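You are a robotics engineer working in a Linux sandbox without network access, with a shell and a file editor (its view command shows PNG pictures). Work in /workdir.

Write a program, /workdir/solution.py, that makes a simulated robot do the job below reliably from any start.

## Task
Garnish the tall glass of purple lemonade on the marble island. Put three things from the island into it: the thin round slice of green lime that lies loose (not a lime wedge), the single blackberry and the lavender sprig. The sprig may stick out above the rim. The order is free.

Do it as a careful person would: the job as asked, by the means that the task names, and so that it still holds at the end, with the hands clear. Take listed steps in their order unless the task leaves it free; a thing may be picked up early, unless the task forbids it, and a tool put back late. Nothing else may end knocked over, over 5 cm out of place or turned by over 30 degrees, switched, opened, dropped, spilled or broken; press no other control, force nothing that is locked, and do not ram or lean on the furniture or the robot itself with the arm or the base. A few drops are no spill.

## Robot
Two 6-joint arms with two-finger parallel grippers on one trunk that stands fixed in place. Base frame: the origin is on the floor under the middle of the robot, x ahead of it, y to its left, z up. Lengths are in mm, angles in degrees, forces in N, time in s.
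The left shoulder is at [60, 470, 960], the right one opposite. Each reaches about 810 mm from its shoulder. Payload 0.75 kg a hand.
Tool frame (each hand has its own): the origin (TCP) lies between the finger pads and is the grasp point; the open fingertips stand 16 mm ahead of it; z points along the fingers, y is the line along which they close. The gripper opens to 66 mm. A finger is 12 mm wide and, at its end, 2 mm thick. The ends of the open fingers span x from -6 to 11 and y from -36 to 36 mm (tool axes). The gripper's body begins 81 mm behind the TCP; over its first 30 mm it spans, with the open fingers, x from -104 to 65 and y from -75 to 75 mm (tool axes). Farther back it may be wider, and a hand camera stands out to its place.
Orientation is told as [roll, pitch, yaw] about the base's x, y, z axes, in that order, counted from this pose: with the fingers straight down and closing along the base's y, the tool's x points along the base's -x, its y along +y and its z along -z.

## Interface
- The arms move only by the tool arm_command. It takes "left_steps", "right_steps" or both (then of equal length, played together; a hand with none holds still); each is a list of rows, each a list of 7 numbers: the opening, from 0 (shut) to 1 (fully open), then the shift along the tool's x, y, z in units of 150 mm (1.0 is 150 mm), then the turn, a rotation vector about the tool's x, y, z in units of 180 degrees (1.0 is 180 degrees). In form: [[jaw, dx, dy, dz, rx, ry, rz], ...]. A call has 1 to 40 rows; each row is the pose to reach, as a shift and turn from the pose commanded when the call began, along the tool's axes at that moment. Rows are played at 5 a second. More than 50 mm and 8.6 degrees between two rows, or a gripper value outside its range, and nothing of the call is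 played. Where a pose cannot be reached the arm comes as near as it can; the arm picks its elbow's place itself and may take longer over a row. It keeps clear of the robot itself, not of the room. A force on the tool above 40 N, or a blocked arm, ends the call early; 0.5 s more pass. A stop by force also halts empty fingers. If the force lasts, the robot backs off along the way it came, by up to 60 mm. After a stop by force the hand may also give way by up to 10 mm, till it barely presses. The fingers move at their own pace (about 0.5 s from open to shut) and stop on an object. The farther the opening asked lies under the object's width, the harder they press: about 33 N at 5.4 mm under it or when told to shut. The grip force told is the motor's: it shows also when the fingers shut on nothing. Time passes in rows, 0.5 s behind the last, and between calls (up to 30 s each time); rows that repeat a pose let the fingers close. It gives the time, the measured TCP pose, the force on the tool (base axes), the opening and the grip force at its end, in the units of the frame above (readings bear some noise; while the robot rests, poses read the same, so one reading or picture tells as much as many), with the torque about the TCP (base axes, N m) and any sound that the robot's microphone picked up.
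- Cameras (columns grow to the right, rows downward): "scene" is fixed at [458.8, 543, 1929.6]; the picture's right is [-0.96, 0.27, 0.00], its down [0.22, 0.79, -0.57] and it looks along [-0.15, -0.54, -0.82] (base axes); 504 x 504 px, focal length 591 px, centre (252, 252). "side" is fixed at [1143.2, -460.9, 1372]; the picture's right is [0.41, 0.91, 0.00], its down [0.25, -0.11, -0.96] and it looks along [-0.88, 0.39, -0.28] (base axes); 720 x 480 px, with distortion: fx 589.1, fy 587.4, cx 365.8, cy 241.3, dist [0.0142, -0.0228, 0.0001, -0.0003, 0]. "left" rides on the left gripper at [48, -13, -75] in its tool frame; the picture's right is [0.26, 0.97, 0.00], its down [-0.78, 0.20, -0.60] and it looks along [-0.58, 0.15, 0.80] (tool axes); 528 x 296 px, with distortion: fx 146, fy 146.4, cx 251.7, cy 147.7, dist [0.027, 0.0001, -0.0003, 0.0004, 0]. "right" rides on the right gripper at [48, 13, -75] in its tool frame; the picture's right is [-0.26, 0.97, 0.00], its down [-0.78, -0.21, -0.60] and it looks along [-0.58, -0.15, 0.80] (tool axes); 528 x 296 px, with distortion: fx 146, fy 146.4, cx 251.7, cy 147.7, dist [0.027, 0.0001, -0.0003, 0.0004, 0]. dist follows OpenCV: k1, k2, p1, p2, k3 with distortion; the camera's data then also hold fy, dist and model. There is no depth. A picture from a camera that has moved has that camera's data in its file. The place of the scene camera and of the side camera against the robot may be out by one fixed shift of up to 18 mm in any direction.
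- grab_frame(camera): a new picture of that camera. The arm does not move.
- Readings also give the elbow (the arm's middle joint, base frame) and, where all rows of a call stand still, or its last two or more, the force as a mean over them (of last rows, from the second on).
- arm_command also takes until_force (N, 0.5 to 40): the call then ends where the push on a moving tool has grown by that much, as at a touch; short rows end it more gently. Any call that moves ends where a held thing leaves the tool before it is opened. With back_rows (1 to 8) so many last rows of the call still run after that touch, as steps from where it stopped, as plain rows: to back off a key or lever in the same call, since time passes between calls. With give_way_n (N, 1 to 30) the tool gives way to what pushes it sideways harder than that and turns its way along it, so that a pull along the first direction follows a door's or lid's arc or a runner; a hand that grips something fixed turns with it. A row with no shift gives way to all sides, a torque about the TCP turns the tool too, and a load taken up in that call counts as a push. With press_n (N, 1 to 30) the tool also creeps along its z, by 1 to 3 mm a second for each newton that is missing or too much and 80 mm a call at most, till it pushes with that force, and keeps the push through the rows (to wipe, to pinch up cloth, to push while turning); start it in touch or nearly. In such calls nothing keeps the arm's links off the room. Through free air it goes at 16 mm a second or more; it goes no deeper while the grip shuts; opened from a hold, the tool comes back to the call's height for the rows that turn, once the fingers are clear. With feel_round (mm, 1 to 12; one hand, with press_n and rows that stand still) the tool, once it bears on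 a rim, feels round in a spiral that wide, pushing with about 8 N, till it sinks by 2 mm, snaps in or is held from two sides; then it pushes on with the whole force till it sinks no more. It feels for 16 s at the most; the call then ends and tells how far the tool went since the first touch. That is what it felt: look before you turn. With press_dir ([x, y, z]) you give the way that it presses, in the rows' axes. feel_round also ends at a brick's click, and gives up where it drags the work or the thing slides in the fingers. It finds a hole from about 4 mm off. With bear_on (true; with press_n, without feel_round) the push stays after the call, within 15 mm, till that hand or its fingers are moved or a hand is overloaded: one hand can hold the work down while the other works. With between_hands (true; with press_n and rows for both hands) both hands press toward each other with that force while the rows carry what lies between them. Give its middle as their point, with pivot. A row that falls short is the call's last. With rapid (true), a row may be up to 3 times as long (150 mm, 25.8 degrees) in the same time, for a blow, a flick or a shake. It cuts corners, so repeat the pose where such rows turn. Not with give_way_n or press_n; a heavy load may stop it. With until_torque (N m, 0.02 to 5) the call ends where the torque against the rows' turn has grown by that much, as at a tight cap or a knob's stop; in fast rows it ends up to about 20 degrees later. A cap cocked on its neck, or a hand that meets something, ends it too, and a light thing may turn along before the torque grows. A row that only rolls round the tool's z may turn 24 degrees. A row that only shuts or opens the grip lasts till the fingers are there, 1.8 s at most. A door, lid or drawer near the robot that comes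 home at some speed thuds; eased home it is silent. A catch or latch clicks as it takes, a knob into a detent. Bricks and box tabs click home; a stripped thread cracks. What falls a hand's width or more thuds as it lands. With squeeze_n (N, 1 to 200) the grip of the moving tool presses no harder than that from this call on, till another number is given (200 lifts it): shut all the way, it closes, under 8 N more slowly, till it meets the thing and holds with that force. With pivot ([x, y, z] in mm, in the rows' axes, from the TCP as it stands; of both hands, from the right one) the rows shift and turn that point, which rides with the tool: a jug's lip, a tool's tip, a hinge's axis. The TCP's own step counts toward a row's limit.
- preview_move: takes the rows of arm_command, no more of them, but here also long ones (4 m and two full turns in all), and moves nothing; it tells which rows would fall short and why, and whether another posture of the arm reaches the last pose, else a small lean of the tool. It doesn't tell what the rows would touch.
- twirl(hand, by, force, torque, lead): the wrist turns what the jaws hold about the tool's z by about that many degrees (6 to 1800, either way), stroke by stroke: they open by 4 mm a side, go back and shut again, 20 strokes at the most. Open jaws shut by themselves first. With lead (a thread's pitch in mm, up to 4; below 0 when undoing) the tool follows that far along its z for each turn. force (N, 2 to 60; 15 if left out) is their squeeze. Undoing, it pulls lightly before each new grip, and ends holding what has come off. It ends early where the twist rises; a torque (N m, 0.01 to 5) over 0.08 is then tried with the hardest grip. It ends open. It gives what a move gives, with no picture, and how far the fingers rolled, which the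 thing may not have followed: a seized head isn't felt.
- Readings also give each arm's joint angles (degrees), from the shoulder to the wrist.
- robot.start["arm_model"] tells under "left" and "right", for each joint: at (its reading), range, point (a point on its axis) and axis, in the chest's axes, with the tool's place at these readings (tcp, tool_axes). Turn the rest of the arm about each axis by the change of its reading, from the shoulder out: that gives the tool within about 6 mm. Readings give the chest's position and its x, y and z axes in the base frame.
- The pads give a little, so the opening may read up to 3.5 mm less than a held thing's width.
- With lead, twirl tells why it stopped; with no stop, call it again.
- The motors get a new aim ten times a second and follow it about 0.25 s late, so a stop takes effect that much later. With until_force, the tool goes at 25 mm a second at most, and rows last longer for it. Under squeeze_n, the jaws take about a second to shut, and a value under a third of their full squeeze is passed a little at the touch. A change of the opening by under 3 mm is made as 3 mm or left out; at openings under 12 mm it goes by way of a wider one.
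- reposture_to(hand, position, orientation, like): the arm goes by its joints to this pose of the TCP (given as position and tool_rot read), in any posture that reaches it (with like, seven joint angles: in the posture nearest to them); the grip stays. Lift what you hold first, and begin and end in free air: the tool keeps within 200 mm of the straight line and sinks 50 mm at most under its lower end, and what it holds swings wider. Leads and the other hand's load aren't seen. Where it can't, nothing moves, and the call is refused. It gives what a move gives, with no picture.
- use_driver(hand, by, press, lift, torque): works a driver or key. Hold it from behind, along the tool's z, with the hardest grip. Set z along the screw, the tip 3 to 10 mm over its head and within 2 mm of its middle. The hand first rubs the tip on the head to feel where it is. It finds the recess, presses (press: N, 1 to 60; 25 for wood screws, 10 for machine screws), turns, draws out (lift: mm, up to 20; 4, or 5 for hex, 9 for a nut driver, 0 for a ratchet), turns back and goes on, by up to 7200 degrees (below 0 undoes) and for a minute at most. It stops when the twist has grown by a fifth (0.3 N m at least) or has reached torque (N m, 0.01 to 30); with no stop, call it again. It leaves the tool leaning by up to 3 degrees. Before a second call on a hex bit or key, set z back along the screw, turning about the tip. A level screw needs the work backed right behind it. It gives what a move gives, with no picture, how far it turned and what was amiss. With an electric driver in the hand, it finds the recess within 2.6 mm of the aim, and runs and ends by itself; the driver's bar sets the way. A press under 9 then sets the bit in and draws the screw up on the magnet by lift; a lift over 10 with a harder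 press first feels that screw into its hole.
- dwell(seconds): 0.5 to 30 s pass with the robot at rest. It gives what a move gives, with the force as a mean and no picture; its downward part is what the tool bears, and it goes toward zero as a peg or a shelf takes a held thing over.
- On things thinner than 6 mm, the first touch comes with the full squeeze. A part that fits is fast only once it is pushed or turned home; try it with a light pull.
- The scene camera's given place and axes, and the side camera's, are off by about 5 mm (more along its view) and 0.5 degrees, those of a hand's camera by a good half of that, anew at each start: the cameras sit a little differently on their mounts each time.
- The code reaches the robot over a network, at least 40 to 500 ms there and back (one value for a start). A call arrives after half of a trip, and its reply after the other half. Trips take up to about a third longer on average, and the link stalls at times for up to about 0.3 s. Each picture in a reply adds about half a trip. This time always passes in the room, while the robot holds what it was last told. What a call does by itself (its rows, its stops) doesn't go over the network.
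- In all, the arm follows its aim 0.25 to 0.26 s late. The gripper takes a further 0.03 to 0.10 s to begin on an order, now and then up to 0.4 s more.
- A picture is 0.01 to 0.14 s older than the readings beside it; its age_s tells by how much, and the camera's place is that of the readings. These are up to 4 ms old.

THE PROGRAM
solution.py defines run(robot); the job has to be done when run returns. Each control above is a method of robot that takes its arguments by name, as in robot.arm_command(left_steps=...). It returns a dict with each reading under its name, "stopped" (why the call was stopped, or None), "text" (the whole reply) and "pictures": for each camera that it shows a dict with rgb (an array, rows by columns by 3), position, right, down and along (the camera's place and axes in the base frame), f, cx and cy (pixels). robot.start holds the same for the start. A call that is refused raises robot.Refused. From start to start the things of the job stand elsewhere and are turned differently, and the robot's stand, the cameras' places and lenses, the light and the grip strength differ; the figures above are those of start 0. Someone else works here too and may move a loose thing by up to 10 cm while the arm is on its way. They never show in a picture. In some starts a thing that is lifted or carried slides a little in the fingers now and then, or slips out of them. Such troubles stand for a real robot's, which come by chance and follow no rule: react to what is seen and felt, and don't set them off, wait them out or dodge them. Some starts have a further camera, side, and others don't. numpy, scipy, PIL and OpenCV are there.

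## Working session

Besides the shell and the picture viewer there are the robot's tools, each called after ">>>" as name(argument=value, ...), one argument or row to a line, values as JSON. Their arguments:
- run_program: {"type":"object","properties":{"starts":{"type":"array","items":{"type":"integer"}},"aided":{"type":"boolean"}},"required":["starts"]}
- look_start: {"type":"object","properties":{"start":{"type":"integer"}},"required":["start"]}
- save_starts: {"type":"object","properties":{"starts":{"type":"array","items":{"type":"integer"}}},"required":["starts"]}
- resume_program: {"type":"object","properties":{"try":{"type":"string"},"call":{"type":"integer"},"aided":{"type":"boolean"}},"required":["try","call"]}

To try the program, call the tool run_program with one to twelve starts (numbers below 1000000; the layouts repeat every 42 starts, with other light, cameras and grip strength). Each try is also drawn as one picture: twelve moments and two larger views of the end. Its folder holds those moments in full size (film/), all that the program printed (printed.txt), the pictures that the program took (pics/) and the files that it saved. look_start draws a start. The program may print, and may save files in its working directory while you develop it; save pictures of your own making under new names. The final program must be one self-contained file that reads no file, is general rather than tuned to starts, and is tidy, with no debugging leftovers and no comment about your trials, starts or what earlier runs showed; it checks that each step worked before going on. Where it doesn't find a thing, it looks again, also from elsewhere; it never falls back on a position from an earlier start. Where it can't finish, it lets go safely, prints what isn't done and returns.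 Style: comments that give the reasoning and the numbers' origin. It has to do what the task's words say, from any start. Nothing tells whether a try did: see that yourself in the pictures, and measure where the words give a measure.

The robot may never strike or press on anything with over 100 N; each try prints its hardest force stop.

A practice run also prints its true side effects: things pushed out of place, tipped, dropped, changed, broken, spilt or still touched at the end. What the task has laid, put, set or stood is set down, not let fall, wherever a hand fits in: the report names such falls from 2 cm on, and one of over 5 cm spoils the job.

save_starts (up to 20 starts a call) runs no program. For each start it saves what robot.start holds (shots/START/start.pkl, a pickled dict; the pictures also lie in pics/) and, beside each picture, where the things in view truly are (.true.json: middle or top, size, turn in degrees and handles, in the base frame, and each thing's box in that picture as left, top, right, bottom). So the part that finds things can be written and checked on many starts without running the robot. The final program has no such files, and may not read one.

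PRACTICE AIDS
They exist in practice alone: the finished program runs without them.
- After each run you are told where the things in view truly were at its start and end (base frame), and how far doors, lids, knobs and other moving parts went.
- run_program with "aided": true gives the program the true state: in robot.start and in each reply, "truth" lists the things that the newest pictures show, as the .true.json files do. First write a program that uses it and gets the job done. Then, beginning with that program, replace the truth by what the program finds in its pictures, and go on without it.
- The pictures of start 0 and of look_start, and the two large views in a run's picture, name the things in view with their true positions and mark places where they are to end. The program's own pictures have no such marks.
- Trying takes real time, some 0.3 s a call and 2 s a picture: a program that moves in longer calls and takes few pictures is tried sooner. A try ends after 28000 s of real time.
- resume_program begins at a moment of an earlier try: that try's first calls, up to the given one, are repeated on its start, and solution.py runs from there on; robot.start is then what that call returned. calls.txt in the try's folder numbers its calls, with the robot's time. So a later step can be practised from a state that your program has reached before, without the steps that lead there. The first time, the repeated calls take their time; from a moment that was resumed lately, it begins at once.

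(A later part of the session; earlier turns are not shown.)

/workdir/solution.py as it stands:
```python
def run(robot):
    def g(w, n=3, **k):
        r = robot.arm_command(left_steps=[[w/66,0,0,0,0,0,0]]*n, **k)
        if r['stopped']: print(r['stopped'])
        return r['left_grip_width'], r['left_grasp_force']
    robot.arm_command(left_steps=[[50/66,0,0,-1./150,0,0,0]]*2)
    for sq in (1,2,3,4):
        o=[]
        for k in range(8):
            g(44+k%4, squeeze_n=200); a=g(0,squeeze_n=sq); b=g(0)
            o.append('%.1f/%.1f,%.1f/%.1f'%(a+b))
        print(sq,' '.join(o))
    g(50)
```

```bash
cd /workdir; ls; ls src dev runs; wc -l src/*.py
```

```text
dev
m1.png
m2.png
mont.py
pics
runs
shots
solution.py
src
start0
summ.py
dev:
a1.py
a2.py
cal.pkl
cal9.pkl
calib1.py
calib2.py
col.py
des.py
des2.py
e1.py
e2.py
e3.py
e4.py
e5.py
e6.py
e7.py
geo.py
gl1.py
k.py
kin0.py
lag1.py
lay.py
lib0.py
lib1.py
r1.py
r2.py
r3.py
s1.py
s2.py
show.py
t1.py
t2.py
t3.py
t4.py
u1.py
v1.py
v2.py

runs:
003_start1
004_start17
004_start23
004_start34
005_start17
005_start23
006_start23
007_start23
008_start17
008_start23
009_start0
009_start10
009_start11
009_start13
009_start18
009_start22
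009_start3
009_start31
009_start34
009_start38
009_start5
009_start7
010_start23
011_start23
012_start23
013_start23
014_start23
015_start23
016_start0
016_start22
016_start3
016_start31
016_start5
016_start7
017_start0
018_start0
019_start0
020_start0
021_start0
022_start0
023_start0
023_start10
023_start22
023_start25
023_start26
023_start36
024_start0
025_start0
026_start0
027_start0

src:
build.py
dev_solution.py
ed.py
p1.py
p2.py
p3.py
p4.py
     8 src/build.py
  1337 src/dev_solution.py
     4 src/ed.py
   252 src/p1.py
   263 src/p2.py
   221 src/p3.py
   601 src/p4.py
  2686 total
```

```bash
cd /workdir/src; cat p1.py; cat build.py
```

```text
"""Garnish the tall glass of lemonade with the blackberry, the lime slice and the lavender sprig.

Both hand cameras first survey the island. The arms' readings are off by degrees, so the things'
places and the arms' errors are fitted together to all that the cameras saw. Then one hand works
while the other watches the glass. Each thing is seen anew from close by before it is gripped,
and the glass before anything is lowered into it. A step that fails is repeated after a new look.

Lengths are in mm and angles in degrees, in the base frame unless a comment says otherwise.
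"""
import cv2
import numpy as np
from scipy import ndimage
from scipy.optimize import least_squares
from scipy.spatial.transform import Rotation
import pickle, time  #D
LOG = []  #D
def dbg(*a):  #D
    with open('dbg.txt', 'a') as f: print(*a, file=f)  #D
def truth(r): return {t['name']: t for t in r.get('truth', [])}  #D
NAME = {'berry': 'blackberry', 'lime': 'lime slice', 'sprig': 'lavender sprig', 'glass': 'tall cocktail glass'}  #D
np.set_printoptions(precision=1, suppress=True, linewidth=220)  #D


class Setback(Exception):
    """A step did not work, so the job has to look again and repeat it."""


# ---------------------------------------------------------------------------------------------
# The arms
# ---------------------------------------------------------------------------------------------

# Links and joint ranges as in robot.start["arm_model"], without its third joint, which never
# moves. The right arm mirrors the left one, so the same angles give mirrored poses.
X, Y, Z = 0, 1, 2
UP = np.array([0., 0., 1.])
DOWN = np.diag([-1., 1., -1.])
SHOULDER = {'left': np.array([60., 470., 960.]), 'right': np.array([60., -470., 960.])}
SPIN = {'left': -1., 'right': 1.}
UPPER_ARM, FOREARM, HAND, KINK = 305.9, 300., 199.7, 11.31
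FULL_OPENING = 66.
# Poses are planned 8 degrees inside the joints' ranges. The wrist stays bent by 18 degrees or
# more: a straight wrist would have to spin to follow even a small turn of the tool.
LOWEST = np.array([-167, -96, 20, -167, 18, -167])
HIGHEST = np.array([167, 62, 170, 167, 118, 167])
# Drawn back over the robot's own deck, with the fingers well above everything on the island.
PARKED = np.array([0., -35., 100., 0., 100., 0.])


def turn(axis, degrees):
    """Rotation matrices about one of the three axes."""
    a = np.radians(degrees)
    i, j = (axis + 1) % 3, (axis + 2) % 3
    m = np.zeros(np.shape(a) + (3, 3))
    m[..., axis, axis] = 1
    m[..., i, i] = m[..., j, j] = np.cos(a)
    m[..., j, i], m[..., i, j] = np.sin(a), -np.sin(a)
    return m


def flip(m):
    return np.swapaxes(m, -1, -2)


def norm(v):
    return np.linalg.norm(v, axis=-1)


def unit(v):
    return v / norm(v)[..., None]


def bearing(v):
    return np.degrees(np.arctan2(v[..., Y], v[..., X]))


def combinations(*choices):
    """Every combination of the choices, as one flat array for each of them."""
    return [a.ravel().astype(float) for a in np.meshgrid(*choices)]


def frame(first, second):
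    """Axes with x along the first direction and y toward the second."""
    x, second = np.broadcast_arrays(unit(first), second)
    z = unit(np.cross(x, second))
    return np.stack([x, np.cross(z, x), z], -1)


def aim(heading, pitch=0., roll=0.):
    """Tool axes with the fingers swung from straight down toward a heading, and then sideways."""
    return turn(Z, heading) @ turn(Y, -np.asarray(pitch, float)) @ turn(X, roll) @ DOWN


def forward(side, q):
    """The TCP, the tool's axes and the elbow for joint angles (any number of them at once)."""
    q = np.moveaxis(np.asarray(q, float), -1, 0)
    s = SPIN[side]
    waist = turn(Z, s * q[0])
    elbow = SHOULDER[side] + UPPER_ARM * (waist @ turn(Y, q[1] + KINK))[..., Z]
    fore = waist @ turn(Y, q[1] + q[2])
    axes = fore @ turn(Z, s * q[3]) @ turn(Y, q[4]) @ turn(Z, s * q[5])
    return elbow + FOREARM * fore[..., Z] + HAND * axes[..., Z], axes, elbow


def inverse(side, p, axes):
    """Joint angles with the elbow up and the wrist bent forward; nan where out of reach."""
    s = SPIN[side]
    wrist = p - HAND * axes[..., Z] - SHOULDER[side]
    far = norm(wrist)
    far = np.where((far > 50) & (far < UPPER_ARM + FOREARM - 1), far, np.nan)
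    lean = np.degrees(np.arccos(wrist[..., Z] / far))
    spread = UPPER_ARM ** 2 - FOREARM ** 2
    upper = lean - np.degrees(np.arccos((far ** 2 + spread) / (2 * UPPER_ARM * far)))
    fore = lean + np.degrees(np.arccos((far ** 2 - spread) / (2 * FOREARM * far)))
    m = flip(turn(Z, bearing(wrist)) @ turn(Y, fore)) @ axes
    return np.stack([s * bearing(wrist), upper - KINK, fore - upper + KINK, s * bearing(m[..., Z]),
                     np.degrees(np.arccos(np.clip(m[..., Z, Z], -1, 1))),
                     s * np.degrees(np.arctan2(m[..., Z, Y], -m[..., Z, X]))], -1)


def reachable(q):
    return ((q > LOWEST) & (q < HIGHEST)).all(-1)


class Arm:
    """One arm, moved in true poses: its reading errors and its friction are made up for here."""

    def __init__(self, robot, side):
        self.robot, self.side = robot, side
        # Six joint offsets, the camera's shift on the hand and its tilt; World.adjust fits them.
        self.errors = np.zeros(12)
        # Where each joint comes to rest beyond its command, after falling and after rising angles.
        # Gravity makes it most at the shoulder and the elbow. Each move refines these values.
        self.lag = np.array([[.2, 1.5, .6, .2, .2, .2], [-.2, 0., -.3, -.2, -.2, -.2]])
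        self.rising = np.ones(6, int)
        self.jaw, self.told, self.load = 1., None, None
        self.take(robot.start)

    def take(self, reply):
        self.joints = list(reply[self.side + '_joint angles'])
        self.read = np.delete(self.joints, 2)
        self.width, self.force = reply[self.side + '_grip_width'], reply[self.side + '_grasp_force']
        self.reply = reply  #D

    @property
    def q(self):
        return self.read + self.errors[:6]

    @property
    def pose(self):
        return forward(self.side, self.q)[:2]

    @property
    def holds(self):
        """Empty fingers read 0.3 N at most, unless they are shut on each other."""
        return self.force > .5 and self.width > 1.5

    def cameras(self, views, errors=None):
        """The true places and axes of this hand's camera when it took the views."""
        errors = self.errors if errors is None else errors
        p, axes, _ = forward(self.side, np.array([view.read for view in views]) + errors[:6])
        shifts = np.array([view.mount_place for view in views]) + errors[6:9]
        tilt = Rotation.from_rotvec(errors[9:], degrees=True).as_matrix()
        return p + (axes @ shifts[..., None])[..., 0], axes @ np.array([view.mount_axes for view in views]) @ tilt

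    def commanded(self):
        """The pose that rows count from. No reading tells it, so where it is not known it is set."""
        if self.told is None:
            p, axes, _ = forward(self.side, self.read - self.lag[self.rising, range(6)])
            rotation = Rotation.from_matrix(axes @ DOWN).as_euler('xyz', degrees=True)
            self.take(self.robot.reposture_to(hand=self.side, position=p.tolist(),
                                              orientation=rotation.tolist(), like=self.joints))
            self.told = p, axes
        return self.told

    def send(self, poses, **options):
        p0, axes0 = self.commanded()
        rows = [[self.jaw, *(axes0.T @ (p - p0) / 150).tolist(),
                 *(Rotation.from_matrix(axes0.T @ axes).as_rotvec() / np.pi).tolist()] for p, axes in poses]
        self.told = None
        reply = self.robot.arm_command(**{self.side + '_steps': rows}, **options)
        self.take(reply)
        if reply['stopped']:
            dbg('STOP', reply['stopped'], self.pose[0], self.width, self.force, reply[self.side + '_ft_force'], reply['t'])  #D
            if 'pose is now the measured one' in reply['stopped']:
                axes = Rotation.from_euler('xyz', reply[self.side + '_tool_rot'], degrees=True).as_matrix() @ DOWN
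                self.told = np.array(reply[self.side + '_position']), axes
            raise Setback(f"the {self.side} arm stopped ({reply['stopped']})")
        self.told = poses[-1]

    def follow(self, path):
        """Go through true joint angles, commanding each joint farther by what it will lag."""
        if not np.isfinite(path).all():
            raise Setback(f'the {self.side} arm cannot reach that far')
        self.commanded()
        last, poses, run = self.q, [], np.zeros(6)
        for q in path:
            step = q - last
            rising = np.where(np.abs(step) > .02, step > 0, self.rising)
            run = np.where(rising == self.rising, run, 0) + np.abs(step)
            self.rising, last = rising, q
            poses.append(forward(self.side, q - self.errors[:6] - self.lag[rising, range(6)])[:2])
        poses.append(poses[-1])
        for k in range(0, len(poses), 40):
            self.send(poses[k:k + 40])
        # Only a joint that has run some way in one direction shows its lag.
        j = np.nonzero(run > .6)[0]
        self.lag[self.rising[j], j] += .6 * np.clip((self.q - last)[j], -1, 1)
        dbg('  ', self.side, 'to', forward(self.side, last)[0], 'err', self.pose[0] - forward(self.side, last)[0], 'q', self.q.round(), 'w', self.width, 'F', self.reply[self.side + '_ft_force'], 't', self.reply['t'])  #D
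        if norm(self.pose[0] - forward(self.side, last)[0]) > 25:
            raise Setback(f'the {self.side} arm did not get where it was sent')

    def line(self, p, axes=None, step=20.):
        """Move the TCP straight, by so many mm (and 4 degrees at most) a row."""
        p0, axes0 = self.pose
        spin = np.zeros(3) if axes is None else Rotation.from_matrix(axes0.T @ axes).as_rotvec()
        n = int(np.ceil(max(norm(p - p0) / step, np.degrees(norm(spin)) / 4, 1)))
        t = np.arange(1, n + 1)[:, None] / n
        self.follow(inverse(self.side, p0 + t * (p - p0), axes0 @ Rotation.from_rotvec(t * spin).as_matrix()))

    def swing(self, *goals):
        """Move straight in joint angles from goal to goal. Rows of 22 mm and 5 degrees leave room,
        within the limits of 50 mm and 8.6 degrees, for the jump that a change of lag adds."""
        path = [self.q]
        for goal in goals:
            start = path[-1]
            p, axes, _ = forward(self.side, np.linspace(start, goal, 31))
            turns = np.degrees(Rotation.from_matrix(flip(axes[:-1]) @ axes[1:]).magnitude())
            n = max(30 * norm(np.diff(p, axis=0)).max() / 22, 30 * turns.max() / 5, np.abs(goal - start).max() / 7, 1)
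            path += list(np.linspace(start, goal, int(np.ceil(n)) + 1)[1:])
        self.follow(np.array(path[1:]))

    def grip(self, width, squeeze=200):
        """Set the opening. A thing that rebounds from the pads stops the call, so it is given again."""
        self.jaw = float(np.clip(width / FULL_OPENING, 0, 1))
        try:
            self.send([self.commanded()] * 3, squeeze_n=squeeze)
        except Setback:
            self.send([self.commanded()] * 3)
        dbg('   grip', round(width, 1), '->', self.width, self.force, self.pose[0])  #D

    def wait(self):
        """Hold still for a second, for new readings."""
        self.take(self.robot.dwell(seconds=1))

    def relax(self):
        """Command the middle of the joints' friction, where the tool neither moves nor presses."""
        self.send([forward(self.side, self.read - self.lag.mean(0))[:2]] * 2)

    def nudge(self, shift):
        """Shift the command alone; within the joints' friction that changes only how the tool bears."""
        p, axes = self.commanded()
        self.send([(p + shift, axes)] * 2)
import sys,re
s=''.join(open(f'/workdir/src/p{k}.py').read() for k in (1,2,3,4))
open('/workdir/src/dev_solution.py','w').write(s)
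if 'final' in sys.argv:
    s=''.join(l for l in s.splitlines(True) if not l.rstrip().endswith('#D'))
    s=re.sub(r'\n{4,}','\n\n\n',s)
open('/workdir/solution.py','w').write(s)
compile(s,'solution.py','exec');print(len(s.splitlines()),'lines')
```

```bash
cd /workdir/src; cat p2.py
```

```text
# ---------------------------------------------------------------------------------------------
# Finding things in a hand camera's picture
# ---------------------------------------------------------------------------------------------

# Heights of the marble, of the glass's rim, and of the top and the bottom of its lemonade.
TABLE, RIM, SURFACE, BOTTOM = 915., 1073., 1053., 930.
# The height of the point by which each thing is told, and how far it may differ from that. The
# sprig is told by its flower head, which may stand off the marble or droop over the edge.
HEIGHT = {'berry': 925.5, 'lime': 920., 'sprig': 924., 'glass': 1020.}
HEIGHT_SPREAD = {'berry': 1., 'lime': .7, 'sprig': 12., 'glass': 3.}
# Pictures are redrawn on a level map of all that the arms reach, at the small things' height.
# There a thing has its true size and shape, from wherever it was seen.
CELL = 1.5
MAP = np.stack(np.meshgrid(np.arange(180, 760, CELL), np.arange(-660, 660, CELL), 922., indexing='ij'),
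               -1)[:, :, 0].astype(np.float32)
# Corners of a finger in the tool frame, with y counted from its pad: it hides that much.
FINGER = np.array([(-3, 0, 17), (10, 0, 17), (10, 3, 17), (24, 26, -30), (27, 27, -47), (-28, 0, -80), (20, 44, -78)])
# The flower head is 52 mm long, and the stem goes on for 150 mm from its base.
HEAD, STEM = 52., 150.


class View:
    """A picture. Its camera's place is kept as the hand's posture, so that it can be corrected."""

    def __init__(self, picture, arm):
        self.arm, self.read, self.rgb = arm, arm.read, picture['rgb']
        self.focal = np.array([picture['f'], picture.get('fy', picture['f'])])
        self.centre = np.array([picture['cx'], picture['cy']])
        self.k1, self.k2 = (float(k) for k in picture.get('dist', (0, 0))[:2])
        p, axes, _ = forward(arm.side, arm.read)
        u, _, v = np.linalg.svd(np.array([picture['right'], picture['down'], picture['along']], float).T)
        self.mount_place, self.mount_axes = (np.array(picture['position']) - p) @ axes, axes.T @ u @ v
        self.correct()
        hidden = np.zeros(self.rgb.shape[:2], np.uint8)
        for side in (-1, 1):
            corners = ((FINGER + [0, arm.width / 2, 0]) * [1, side, 1] - self.mount_place) @ self.mount_axes
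            outline = corners[:, :2] / np.maximum(corners[:, 2:], 3) * self.focal + self.centre
            cv2.fillConvexPoly(hidden, cv2.convexHull(outline.astype(np.int32)), 1)
        self.free = 1 - cv2.dilate(hidden, np.ones((7, 7), np.uint8))
        self.white = self.marble()

    def correct(self):
        (self.place,), (self.axes,) = self.arm.cameras([self])

    def lens(self, flat):
        r2 = (flat * flat).sum(-1, keepdims=True)
        return 1 + self.k1 * r2 + self.k2 * r2 * r2

    def pixels(self, points):
        local = (points - self.place.astype(points.dtype)) @ self.axes.astype(points.dtype)
        flat = np.clip(local[..., :2] / np.maximum(local[..., 2:], 1e-3), -4, 4)
        return (flat * self.lens(flat) * self.focal + self.centre).astype(np.float32)

    def rays(self):
        """The direction of every pixel."""
        v, u = np.indices(self.free.shape)
        flat = bent = (np.dstack([u, v]) - self.centre) / self.focal
        for _ in range(6):
            flat = bent / self.lens(flat)
        return unit(np.dstack([flat, np.ones(u.shape)])) @ self.axes.T

    def sample(self, image, points):
        """What an image of this view holds at a two-dimensional array of points."""
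        return cv2.remap(image, self.pixels(points), None, cv2.INTER_LINEAR)

    def marble(self):
        """The colour of the marble, the commonest pale thing along the island's front. Colours
        are counted against it, which takes out the light and the camera's cast."""
        cells = MAP[65:300:6, 100:-100:6]
        rgb = self.sample(self.rgb, cells)[self.sample(self.free, cells) > 0].astype(np.float32)
        rgb = rgb[(rgb.min(1) > .65 * rgb.max(1)) & (rgb.mean(1) > 60) & (rgb.max(1) < 252)]
        if len(rgb) < 30:
            return np.full(3, 170, np.float32)
        return np.median(rgb[rgb.mean(1) >= np.percentile(rgb.mean(1), 40)], 0)

    def colour(self):
        return cv2.GaussianBlur(self.rgb / self.white, (0, 0), .6)


class Sighting:
    """The direction in which a view shows a thing, and how well (0 to 1) it looked like it."""

    def __init__(self, view, kind, point, quality, ends=None):
        self.view, self.kind, self.quality = view, kind, quality
        self.ray = unit(point - view.place) @ view.axes
        self.plane = None if ends is None else unit(np.cross(*(ends - view.place))) @ view.axes

    @property
    def direction(self):
        return self.view.axes @ self.ray

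    def at_height(self, z):
        return self.view.place + self.direction * (z - self.view.place[Z]) / self.direction[Z]

    def miss(self, point):
        return norm(np.cross(point - self.view.place, self.direction))


def tints(colour):
    """Lightness, and how purple (lemonade), blue (lavender), green (lime) and marble-like it is."""
    r, g, b = np.moveaxis(colour, -1, 0)
    light = (r + g + b) / 3
    scale = light + .15  # the constant keeps the grain of dark pixels from counting as colour
    purple = (np.minimum(r, b) - g) / scale
    blue = (b - np.maximum(r, g)) / scale
    green = (g - b - 3 * np.maximum(r - g, 0)) / scale  # wood and lemons have more red than green
    grey = (colour.max(-1) - colour.min(-1)) / scale < .2
    return light, purple, blue, green, grey & (light > .4)


def ramp(value, low, high):
    return np.clip((value - low) / (high - low), 0, 1)


def blobs(evidence, floor, least, most):
    """Patches of least to most cells. Each is cut at half its own strength, where a blurred edge lies."""
    labels, _ = ndimage.label(evidence > floor)
    for k, box in enumerate(ndimage.find_objects(labels), 1):
        patch = labels[box] == k
        if patch.sum() < least:
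            continue
        strength = np.percentile(evidence[box][patch], 85)
        patch = ndimage.binary_fill_holes(patch & (evidence[box] > strength / 2))
        if least <= patch.sum() <= most:
            yield np.argwhere(patch) + [box[0].start, box[1].start], strength


def overhead(view, cells):
    """The tints of a map's cells, the directions in which they are seen, and which are seen well."""
    sight = cells - view.place.astype(np.float32)
    # Beyond 600 mm, or seen flatter than 24 degrees, a berry is too few pixels to tell.
    seen = (view.sample(view.free, cells) > 0) & (norm(sight) < 600) & (unit(sight)[..., Z] < -.4)
    return tints(view.sample(view.colour(), cells)), unit(sight), seen


def find_fruit(view):
    """Sightings of the berry and the lime slice."""
    (light, _, _, green, marble), sight, seen = overhead(view, MAP)
    around = cv2.morphologyEx(light * seen, cv2.MORPH_CLOSE, np.ones((41, 41), np.uint8))
    dark = (1 - light / np.maximum(around, .3)) * seen
    found = []
    # The berry is a black ball of 22 mm, the slice a green disc of 40 by 8 mm. Each has to fill its
    # outline and have bare marble all round, which rules out the wedges and whatever lies in a dish.
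    for kind, evidence, floor in (('berry', dark, .3), ('lime', green * seen, .1)):
        for cells, strength in blobs(evidence, floor, 80, 1100):
            middle = cells.mean(0)
            i, j = np.round(middle).astype(int)
            steep, along = max(-sight[i, j, Z], .4), unit(sight[i, j, :2])
            radii = (11 / steep, 11) if kind == 'berry' else (20 + 4 * np.sqrt(1 - steep ** 2) / steep, 20)
            to_radii = np.array([along, [-along[1], along[0]]]).T * CELL / radii
            box = np.s_[max(i - 40, 0):min(i + 41, len(MAP)), max(j - 40, 0):min(j + 41, len(MAP[0]))]
            out = norm((np.moveaxis(np.mgrid[box], 0, -1) - middle) @ to_radii)
            ring = (out > 1.4) & (out < 2) & seen[box]
            if not seen[box][out < 1.15].all() or not ring.any():
                continue
            shared = (norm((cells - middle) @ to_radii) < 1).sum()
            quality = shared / (len(cells) + (out < 1).sum() - shared) * marble[box][ring].mean()
            quality *= ramp(strength, .5, .7) if kind == 'berry' else ramp(strength, .1, .14)
            found.append(Sighting(view, kind, MAP[0, 0] + [*middle * CELL, 0], quality))
    return found


def find_flower(view, height):
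    """Sightings of the sprig's flower head, on a map at the height where it is expected."""
    level = MAP + np.float32([0, 0, height - MAP[0, 0, Z]])
    (_, purple, blue, _, _), _, seen = overhead(view, level)
    found = []
    # It is a blue-violet bar of 52 by 14 mm; the lemonade is as red as it is blue.
    violet = cv2.GaussianBlur(np.minimum(blue, .3) * (blue > purple) * seen, (0, 0), 1.5)
    inside = cv2.erode(seen.astype(np.uint8), np.ones((5, 5), np.uint8), borderValue=0)
    for cells, strength in blobs(violet, .04, 100, 1200):
        middle = cells.mean(0)
        _, spread, lines = np.linalg.svd(cells - middle, full_matrices=False)
        length, breadth = spread * CELL * np.sqrt(12 / len(cells))
        quality = np.exp(-(np.log(length / HEAD) / .5) ** 2 - (np.log(breadth / 14) / .8) ** 2)
        centre, half = level[0, 0] + [*middle * CELL, 0], np.r_[lines[0], 0] * length / 2
        if inside[tuple(cells.T)].all():
            found.append(Sighting(view, 'sprig', centre, quality * ramp(strength, .04, .11),
                                  np.array([centre - half, centre + half])))
    return found


def find_glass(view):
    """Sightings of the glass: the outline of its lemonade, a cone of 25 to 32 mm radius, is fitted
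    to each large purple patch."""
    _, purple, blue, green, _ = tints(view.colour())
    rays = view.rays()
    # What the floating slice covers tells nothing about the outline.
    covered = cv2.dilate((green > .05).astype(np.uint8), np.ones((5, 5), np.uint8))
    usable = (view.free > covered) & (rays[..., Z] < -.1)
    slopes = rays[..., :2] / np.minimum(rays[..., 2:], -.1)
    evidence = np.clip(purple * (purple > blue), 0, .16) * usable
    found = []
    for cells, strength in blobs(cv2.GaussianBlur(evidence, (0, 0), 1), .05, 150, 40000):
        guess = view.place[:2] + slopes[tuple(cells.T)].mean(0) * (1000 - view.place[Z])
        if not (250 < guess[X] < 750 and abs(guess[Y]) < 500):
            continue
        near = np.zeros_like(view.free)
        near[tuple(cells.T)] = 1
        near = (cv2.dilate(near, np.ones((25, 25), np.uint8)) > 0) & usable
        every = max(near.sum() // 4000, 1)
        slope, shown = slopes[near][::every], ramp(evidence[near][::every], 0, .8 * strength)
        blur = 1.4 * norm(np.r_[guess, 1000] - view.place) / view.focal[0]

        def misfit(centre):
            away = centre - view.place[:2]
            z = np.clip(view.place[Z] + slope @ away / (norm(slope) ** 2 + 1e-9), BOTTOM, SURFACE)
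            gap = norm(slope * (z - view.place[Z])[:, None] - away) - np.interp(z, (BOTTOM, SURFACE), (25, 32))
            return .5 - .5 * np.tanh(gap / blur) - shown

        fit = least_squares(misfit, guess, x_scale=10, max_nfev=25)
        match = np.minimum(fit.fun + shown, shown).sum() / np.maximum(fit.fun + shown, shown).sum()
        ring = 32 * turn(Z, np.arange(0, 360, 45))[..., X]
        in_view = view.sample(view.free, np.array([ring + [*fit.x, z] for z in (BOTTOM, 990, SURFACE)])).mean()
        sighting = Sighting(view, 'glass', np.r_[fit.x, HEIGHT['glass']], ramp(match, .55, .8))
        # From steeper than 53 degrees the glass's wall mirrors the marble and hides the lemonade.
        if in_view > .6 and sighting.direction[Z] > -.8:
            found.append(sighting)
    return found


def new_green(view, before):
    """How surely (0 to 1) each pixel shows a stem that an earlier view from the same place did not.
    A stem one pixel wide is about 0.05 greener than what lies behind it."""
    r, g, b = np.moveaxis(view.colour() - before.colour(), -1, 0)
    return ramp(g - (r + b) / 2, .01, .06)


def green_lines(view):
    """How surely each pixel shows a stem, from one view: it has to be greener than its surroundings
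    against both red and blue, which holds neither for wood and brass nor for anything broad."""
    r, g, b = np.moveaxis(view.colour(), -1, 0)
    contrasts = (np.clip(128 + 255 * (g - other), 0, 255).astype(np.uint8) for other in (r, b))
    return ramp(np.minimum(*(c.astype(np.float32) - cv2.medianBlur(c, 15) for c in contrasts)) / 255, .005, .035)


def trace_stem(witnesses, base, axis):
    """The end of the stem that leaves base roughly along axis, and each witness's support (0 to 1)
    for its near and its far half.

    A witness is a view, how surely each of its pixels shows a stem, and the pose (origin, axes) that
    base and axis are given in. All gently bowed curves are tried, on a 3 mm grid that reaches 72 mm
    to each side; the one that is green in most views wins.
    """
    axes = frame(axis, np.eye(3)[np.argmin(np.abs(axis))])
    lengths, offsets = np.arange(15, STEM - 9, 5), np.arange(-72, 73, 3)
    points = base + np.stack(np.meshgrid(lengths, offsets, offsets, indexing='ij'), -1) @ axes.T
    votes = []
    for view, stem, origin, turned in witnesses:
        evidence = cv2.GaussianBlur(stem.astype(np.float32) * view.free, (0, 0), 1)
        votes.append(view.sample(evidence, (origin + points @ turned.T).reshape(len(lengths), -1, 3)))
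    votes = np.reshape(votes, (len(witnesses),) + points.shape[:3])
    t = lengths / lengths[-1]
    end, bow = combinations(np.arange(len(offsets)) - len(offsets) // 2, np.arange(-4, 5))
    curves = np.round(end[:, None] * t + bow[:, None] * 4 * t * (1 - t)).astype(int)
    curves = np.clip(curves + len(offsets) // 2, 0, len(offsets) - 1)
    total = sum(layer[cells][:, cells] for layer, cells in zip(votes.mean(0), curves.T))
    i, j = np.unravel_index(total.argmax(), total.shape)
    tip = base + STEM * unit(points[-1, curves[i, -1], curves[j, -1]] - base)
    support = votes[:, range(len(lengths)), curves[i], curves[j]]
    return tip, *(half.mean(1) for half in np.array_split(support, 2, axis=1))
```

```bash
cd /workdir/src; cat p3.py
```

```text
# ---------------------------------------------------------------------------------------------
# Where things are
# ---------------------------------------------------------------------------------------------

# How well a picture tells each thing's middle: an angle (about half a pixel), and a length for
# how lopsided its outline is.
SHARPNESS = {'berry': (.12, .5), 'lime': (.12, .5), 'sprig': (.2, 1.5), 'glass': (.25, 1.5)}
# How large Arm.errors may be. The task gives 2 to 6 degrees for the hand, most of it from the wrist,
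# and a good 2.5 mm and 0.25 degrees for the camera's mount.
ERROR_SPREAD = np.array([1., .5, .7, 3., 1.5, 2.6, 2.5, 2.5, 2.5, .25, .25, .25])


class Track:
    """The sightings of one thing at one place. A thing that has moved gets a new track."""

    def __init__(self, kind):
        self.kind, self.sightings, self.point, self.there = kind, [], None, True

    @property
    def weight(self):
        return sum(sighting.quality ** 2 for sighting in self.sightings)

    def add(self, sighting, slack):
        """The point is the one nearest to all rays, each good to slack mm, and to its usual height."""
        self.sightings.append(sighting)
        normal = np.outer(UP, UP) * (slack / HEIGHT_SPREAD[self.kind]) ** 2
        pull = normal @ UP * HEIGHT[self.kind]
        for each in self.sightings:
            across = each.quality * (np.eye(3) - np.outer(each.direction, each.direction))
            normal, pull = normal + across, pull + across @ each.view.place
        self.point = np.linalg.solve(normal, pull)


class World:
    """What the cameras have seen, and the room that this leaves to the arms."""

    def __init__(self, robot):
        self.robot = robot
        self.arms = [Arm(robot, 'left'), Arm(robot, 'right')]
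        self.sightings, self.tracks = [], []
        # The glass's first place tells where the island stands; its latest, what to keep clear of.
        self.island = self.glass = None
        self.sprig_in_glass = False

    def other(self, arm):
        return self.arms[arm is self.arms[0]]

    def picture(self, arm):
        reply = self.robot.grab_frame(camera=arm.side)
        LOG.append(dict(r=reply, arm=arm.side, q=arm.read, w=arm.width, errors=arm.errors, other=self.other(arm).q))  #D
        return View(reply['pictures'][arm.side], arm)

    def collect(self, view):
        sprig = self.best('sprig')
        height = sprig.point[Z] if sprig and sprig.weight > 1 else HEIGHT['sprig']
        found = [s for s in find_fruit(view) + find_flower(view, height) + find_glass(view) if s.quality > .25]
        self.sightings += found
        dbg('   pic', len(LOG) - 1, view.arm.side, [(s.kind, round(float(s.quality), 2), s.at_height(HEIGHT[s.kind])[:2].round().tolist()) for s in found])  #D
        return found

    def file(self, sightings, gate):
        """Give each sighting to the nearest track within the gate, or else to a new one."""
        for sighting in sorted(sightings, key=lambda s: -s.quality):
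            # A flower head's middle is vaguer than the others, and its height is not known.
            reach = gate + 10 * (sighting.kind == 'sprig')
            near = [t for t in self.tracks if t.there and t.kind == sighting.kind and sighting.miss(t.point) < reach]
            if not near:
                near = [Track(sighting.kind)]
                self.tracks += near
            max(near, key=lambda t: t.weight).add(sighting, gate / 4)

    def adjust(self):
        """Fit both arms' errors and all tracks' points to the sightings, robustly."""
        tracks = [t for t in self.tracks if t.weight > 1]
        seen = [(s, k) for k, t in enumerate(tracks) for s in t.sightings]
        heights, spreads = (np.array([table[t.kind] for t in tracks]) for table in (HEIGHT, HEIGHT_SPREAD))
        groups = []
        for arm in self.arms:
            own = [(s, k) for s, k in seen if s.view.arm is arm]
            angle, length = np.reshape([SHARPNESS[s.kind] for s, _ in own], (-1, 2)).T
            far = np.array([norm(tracks[k].point - s.view.place) for s, k in own])
            trust = np.array([s.quality for s, _ in own]) / np.hypot(np.radians(angle), length / far)
            groups.append((arm, [s.view for s, _ in own], [k for _, k in own], [s.ray for s, _ in own], trust))
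        # A joint error shows less at the fingers than its size suggests: the task puts them only some
        # millimetres off. This posture has them on the marble in front of the arm.
        working = np.array([0., 12., 128., 0., 30., 0.])

        def misfit(values):
            points = values[24:].reshape(-1, 3)
            parts = [(points[:, Z] - heights) / spreads]
            for errors, (arm, views, which, rays, trust) in zip(values[:24].reshape(2, 12), groups):
                fingers = forward(arm.side, working + errors[:6])[0] - forward(arm.side, working)[0]
                parts += [errors / ERROR_SPREAD, fingers / (2.5, 6, 2.5)]
                if views:
                    places, axes = arm.cameras(views, errors)
                    expected = (unit(points[which] - places)[:, None] @ axes)[:, 0]
                    parts.append(((expected - rays) * trust[:, None]).ravel())
            return np.concatenate(parts)

        start = np.concatenate([arm.errors for arm in self.arms] + [t.point for t in tracks])
        fit = least_squares(misfit, start, loss='soft_l1', f_scale=1.5, x_scale='jac', ftol=1e-4, max_nfev=40)
        for arm, errors in zip(self.arms, fit.x[:24].reshape(2, 12)):
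            arm.errors = errors
        for track, point in zip(tracks, fit.x[24:].reshape(-1, 3)):
            track.point = point
        for view in {s.view for s in self.sightings}:
            view.correct()
        self.rms = np.sqrt(np.mean(fit.fun ** 2))  #D

    def calibrate(self):
        """Sort the first sightings into tracks. Raw readings put a thing up to 70 mm off; each fit
        allows a narrower gate, and the last one parts a thing's places if it was moved meanwhile."""
        for gate in (70, 25, 10):
            self.tracks = []
            self.file(self.sightings, gate)
            self.adjust()
        self.note_glass()

    def note_glass(self):
        track = self.best('glass')
        if track is not None:
            self.glass = track.point
            if self.island is None:
                self.island = track.point

    def look(self, arm):
        """Take a picture and learn from it; gives the view."""
        view = self.picture(arm)
        self.file(self.collect(view), 10)
        self.adjust()
        view.correct()
        self.note_glass()
        return view

    def best(self, kind):
        """The best supported place of a thing that no closer look has ruled out."""
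        tracks = [t for t in self.tracks if t.there and t.kind == kind and t.weight > .2]
        if kind != 'glass' and self.glass is not None:
            tracks = [t for t in tracks if norm((t.point - self.glass)[:2]) > 40]
        return max(tracks, key=lambda t: t.weight, default=None)

    def forget(self, kind):
        for track in self.tracks:
            track.there &= track.kind != kind

    def glass_gap(self, points):
        """How far points are from the glass (80 mm across, its wall 5 mm thick) and from what is in it."""
        if self.glass is None:
            return points[..., Z] - RIM
        out, z = norm(points[..., :2] - self.glass[:2]), points[..., Z]
        if self.sprig_in_glass:
            return box_gap(out - 75, z - RIM - 60)
        return np.minimum(box_gap(np.abs(out - 37.5) - 2.5, z - RIM), box_gap(out - 35, z - SURFACE))

    def crockery_gap(self, points):
        """How far points are from the parts of the island that its other things stand on: the dishes
        and the board behind the glass, the shaker tins at the left end, the teapots at the right."""
        if self.island is None:
            return np.inf
        x, y, z = np.moveaxis(points - self.island * [1, 1, 0], -1, 0)
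        return np.minimum.reduce([box_gap(100 - x, z - 1010), box_gap(-135 - x, 405 - y, z - 1095),
                                  box_gap(110 - x, y + 370, z - 1160)])

    def clearance(self, arm, q, width=None, gripping=None, loaded=True, crockery=True):
        """The least gap between the arm at these joint angles and all else. When it is gripping a
        thing, that thing does not count, nor does the other arm (it makes way), nor the marble for
        the fingers."""
        shape = hand_shape(arm.width if width is None else width)
        if loaded and arm.load:
            shape = np.vstack([shape, arm.load.shape])
        points, radii = spheres(arm.side, q, shape)
        # The hand stays ahead of the shoulders, where the robot's own mast is not in its way.
        above, ahead = points[..., Z] - TABLE, points[..., X] - SHOULDER[arm.side][X]
        ahead[..., len(shape):] = np.inf
        if gripping:
            above[..., :FINGER_POINTS] = np.inf
        gaps = [self.glass_gap(points), above, ahead]
        if crockery:
            gaps.append(self.crockery_gap(points))
        for kind, radius, top in (('berry', 12, 939), ('lime', 20, 923), ('sprig', 28, 935)):
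            track = self.best(kind)
            if kind != gripping and track is not None and track.weight > 1:
                gaps.append(box_gap(norm(points[..., :2] - track.point[:2]) - radius, points[..., Z] - top))
        if not gripping:
            other = self.other(arm)
            rough = np.vstack([ROUGH_HAND, other.load.shape]) if other.load else ROUGH_HAND
            gaps += [norm(points - centre) - radius for centre, radius in zip(*spheres(other.side, other.q, rough))]
        return (np.min(np.broadcast_arrays(*gaps), 0) - radii).min(-1)


def box_gap(*outside):
    """The distance from a solid, given how far outside of each of its faces the points lie."""
    outside = np.array(outside)
    return np.sqrt((np.maximum(outside, 0) ** 2).sum(0)) + np.minimum(outside.max(0), 0)


def hand_shape(width):
    """The hand as spheres (x, y, z, radius) in the tool frame: the edges of the fingers, which
    widen toward their roots, then the gripper's body, its bracket and the camera."""
    fingers = [(x, side * (width / 2 + y), 16 - back, 0) for back in (0, 5, 10, 16, 23, 31, 40, 51, 63, 80)
               for x in (-2 - .33 * back, 9 + .29 * back) for y in (0, 2 + .38 * back) for side in (-1, 1)]
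    body = [(x, y, z, 8) for x in (-34, -3, 28, 59) for y in (-69, -35, 0, 35, 69) for z in (-88, -128)]
    bracket = [(x, y, z, 8) for x in (-104, -70) for y in (-22, 22) for z in (-88, -128)]
    camera = [(x, y, -77, 8) for x in (36, 60) for y in (-28, 0, 28)]
    return np.array(fingers + body + bracket + camera + [(0, 0, -160, 42)])


FINGER_POINTS = 80
# The same in three spheres, which is enough to keep the hands apart.
ROUGH_HAND = np.array([(0, 0, -12, 45), (0, 0, -60, 72), (-10, 0, -115, 105)], float)


def spheres(side, q, shape):
    """The centres and radii of a hand's spheres and of five more along its forearm."""
    p, axes, elbow = forward(side, q)
    wrist = p - HAND * axes[..., Z]
    forearm = wrist[..., None, :] + np.linspace(0, 1, 5)[:, None] * (elbow - wrist)[..., None, :]
    hand = p[..., None, :] + shape[:, :3] @ flip(axes)
    return np.concatenate([hand, forearm], -2), np.r_[shape[:, 3], [42] * 5]
```

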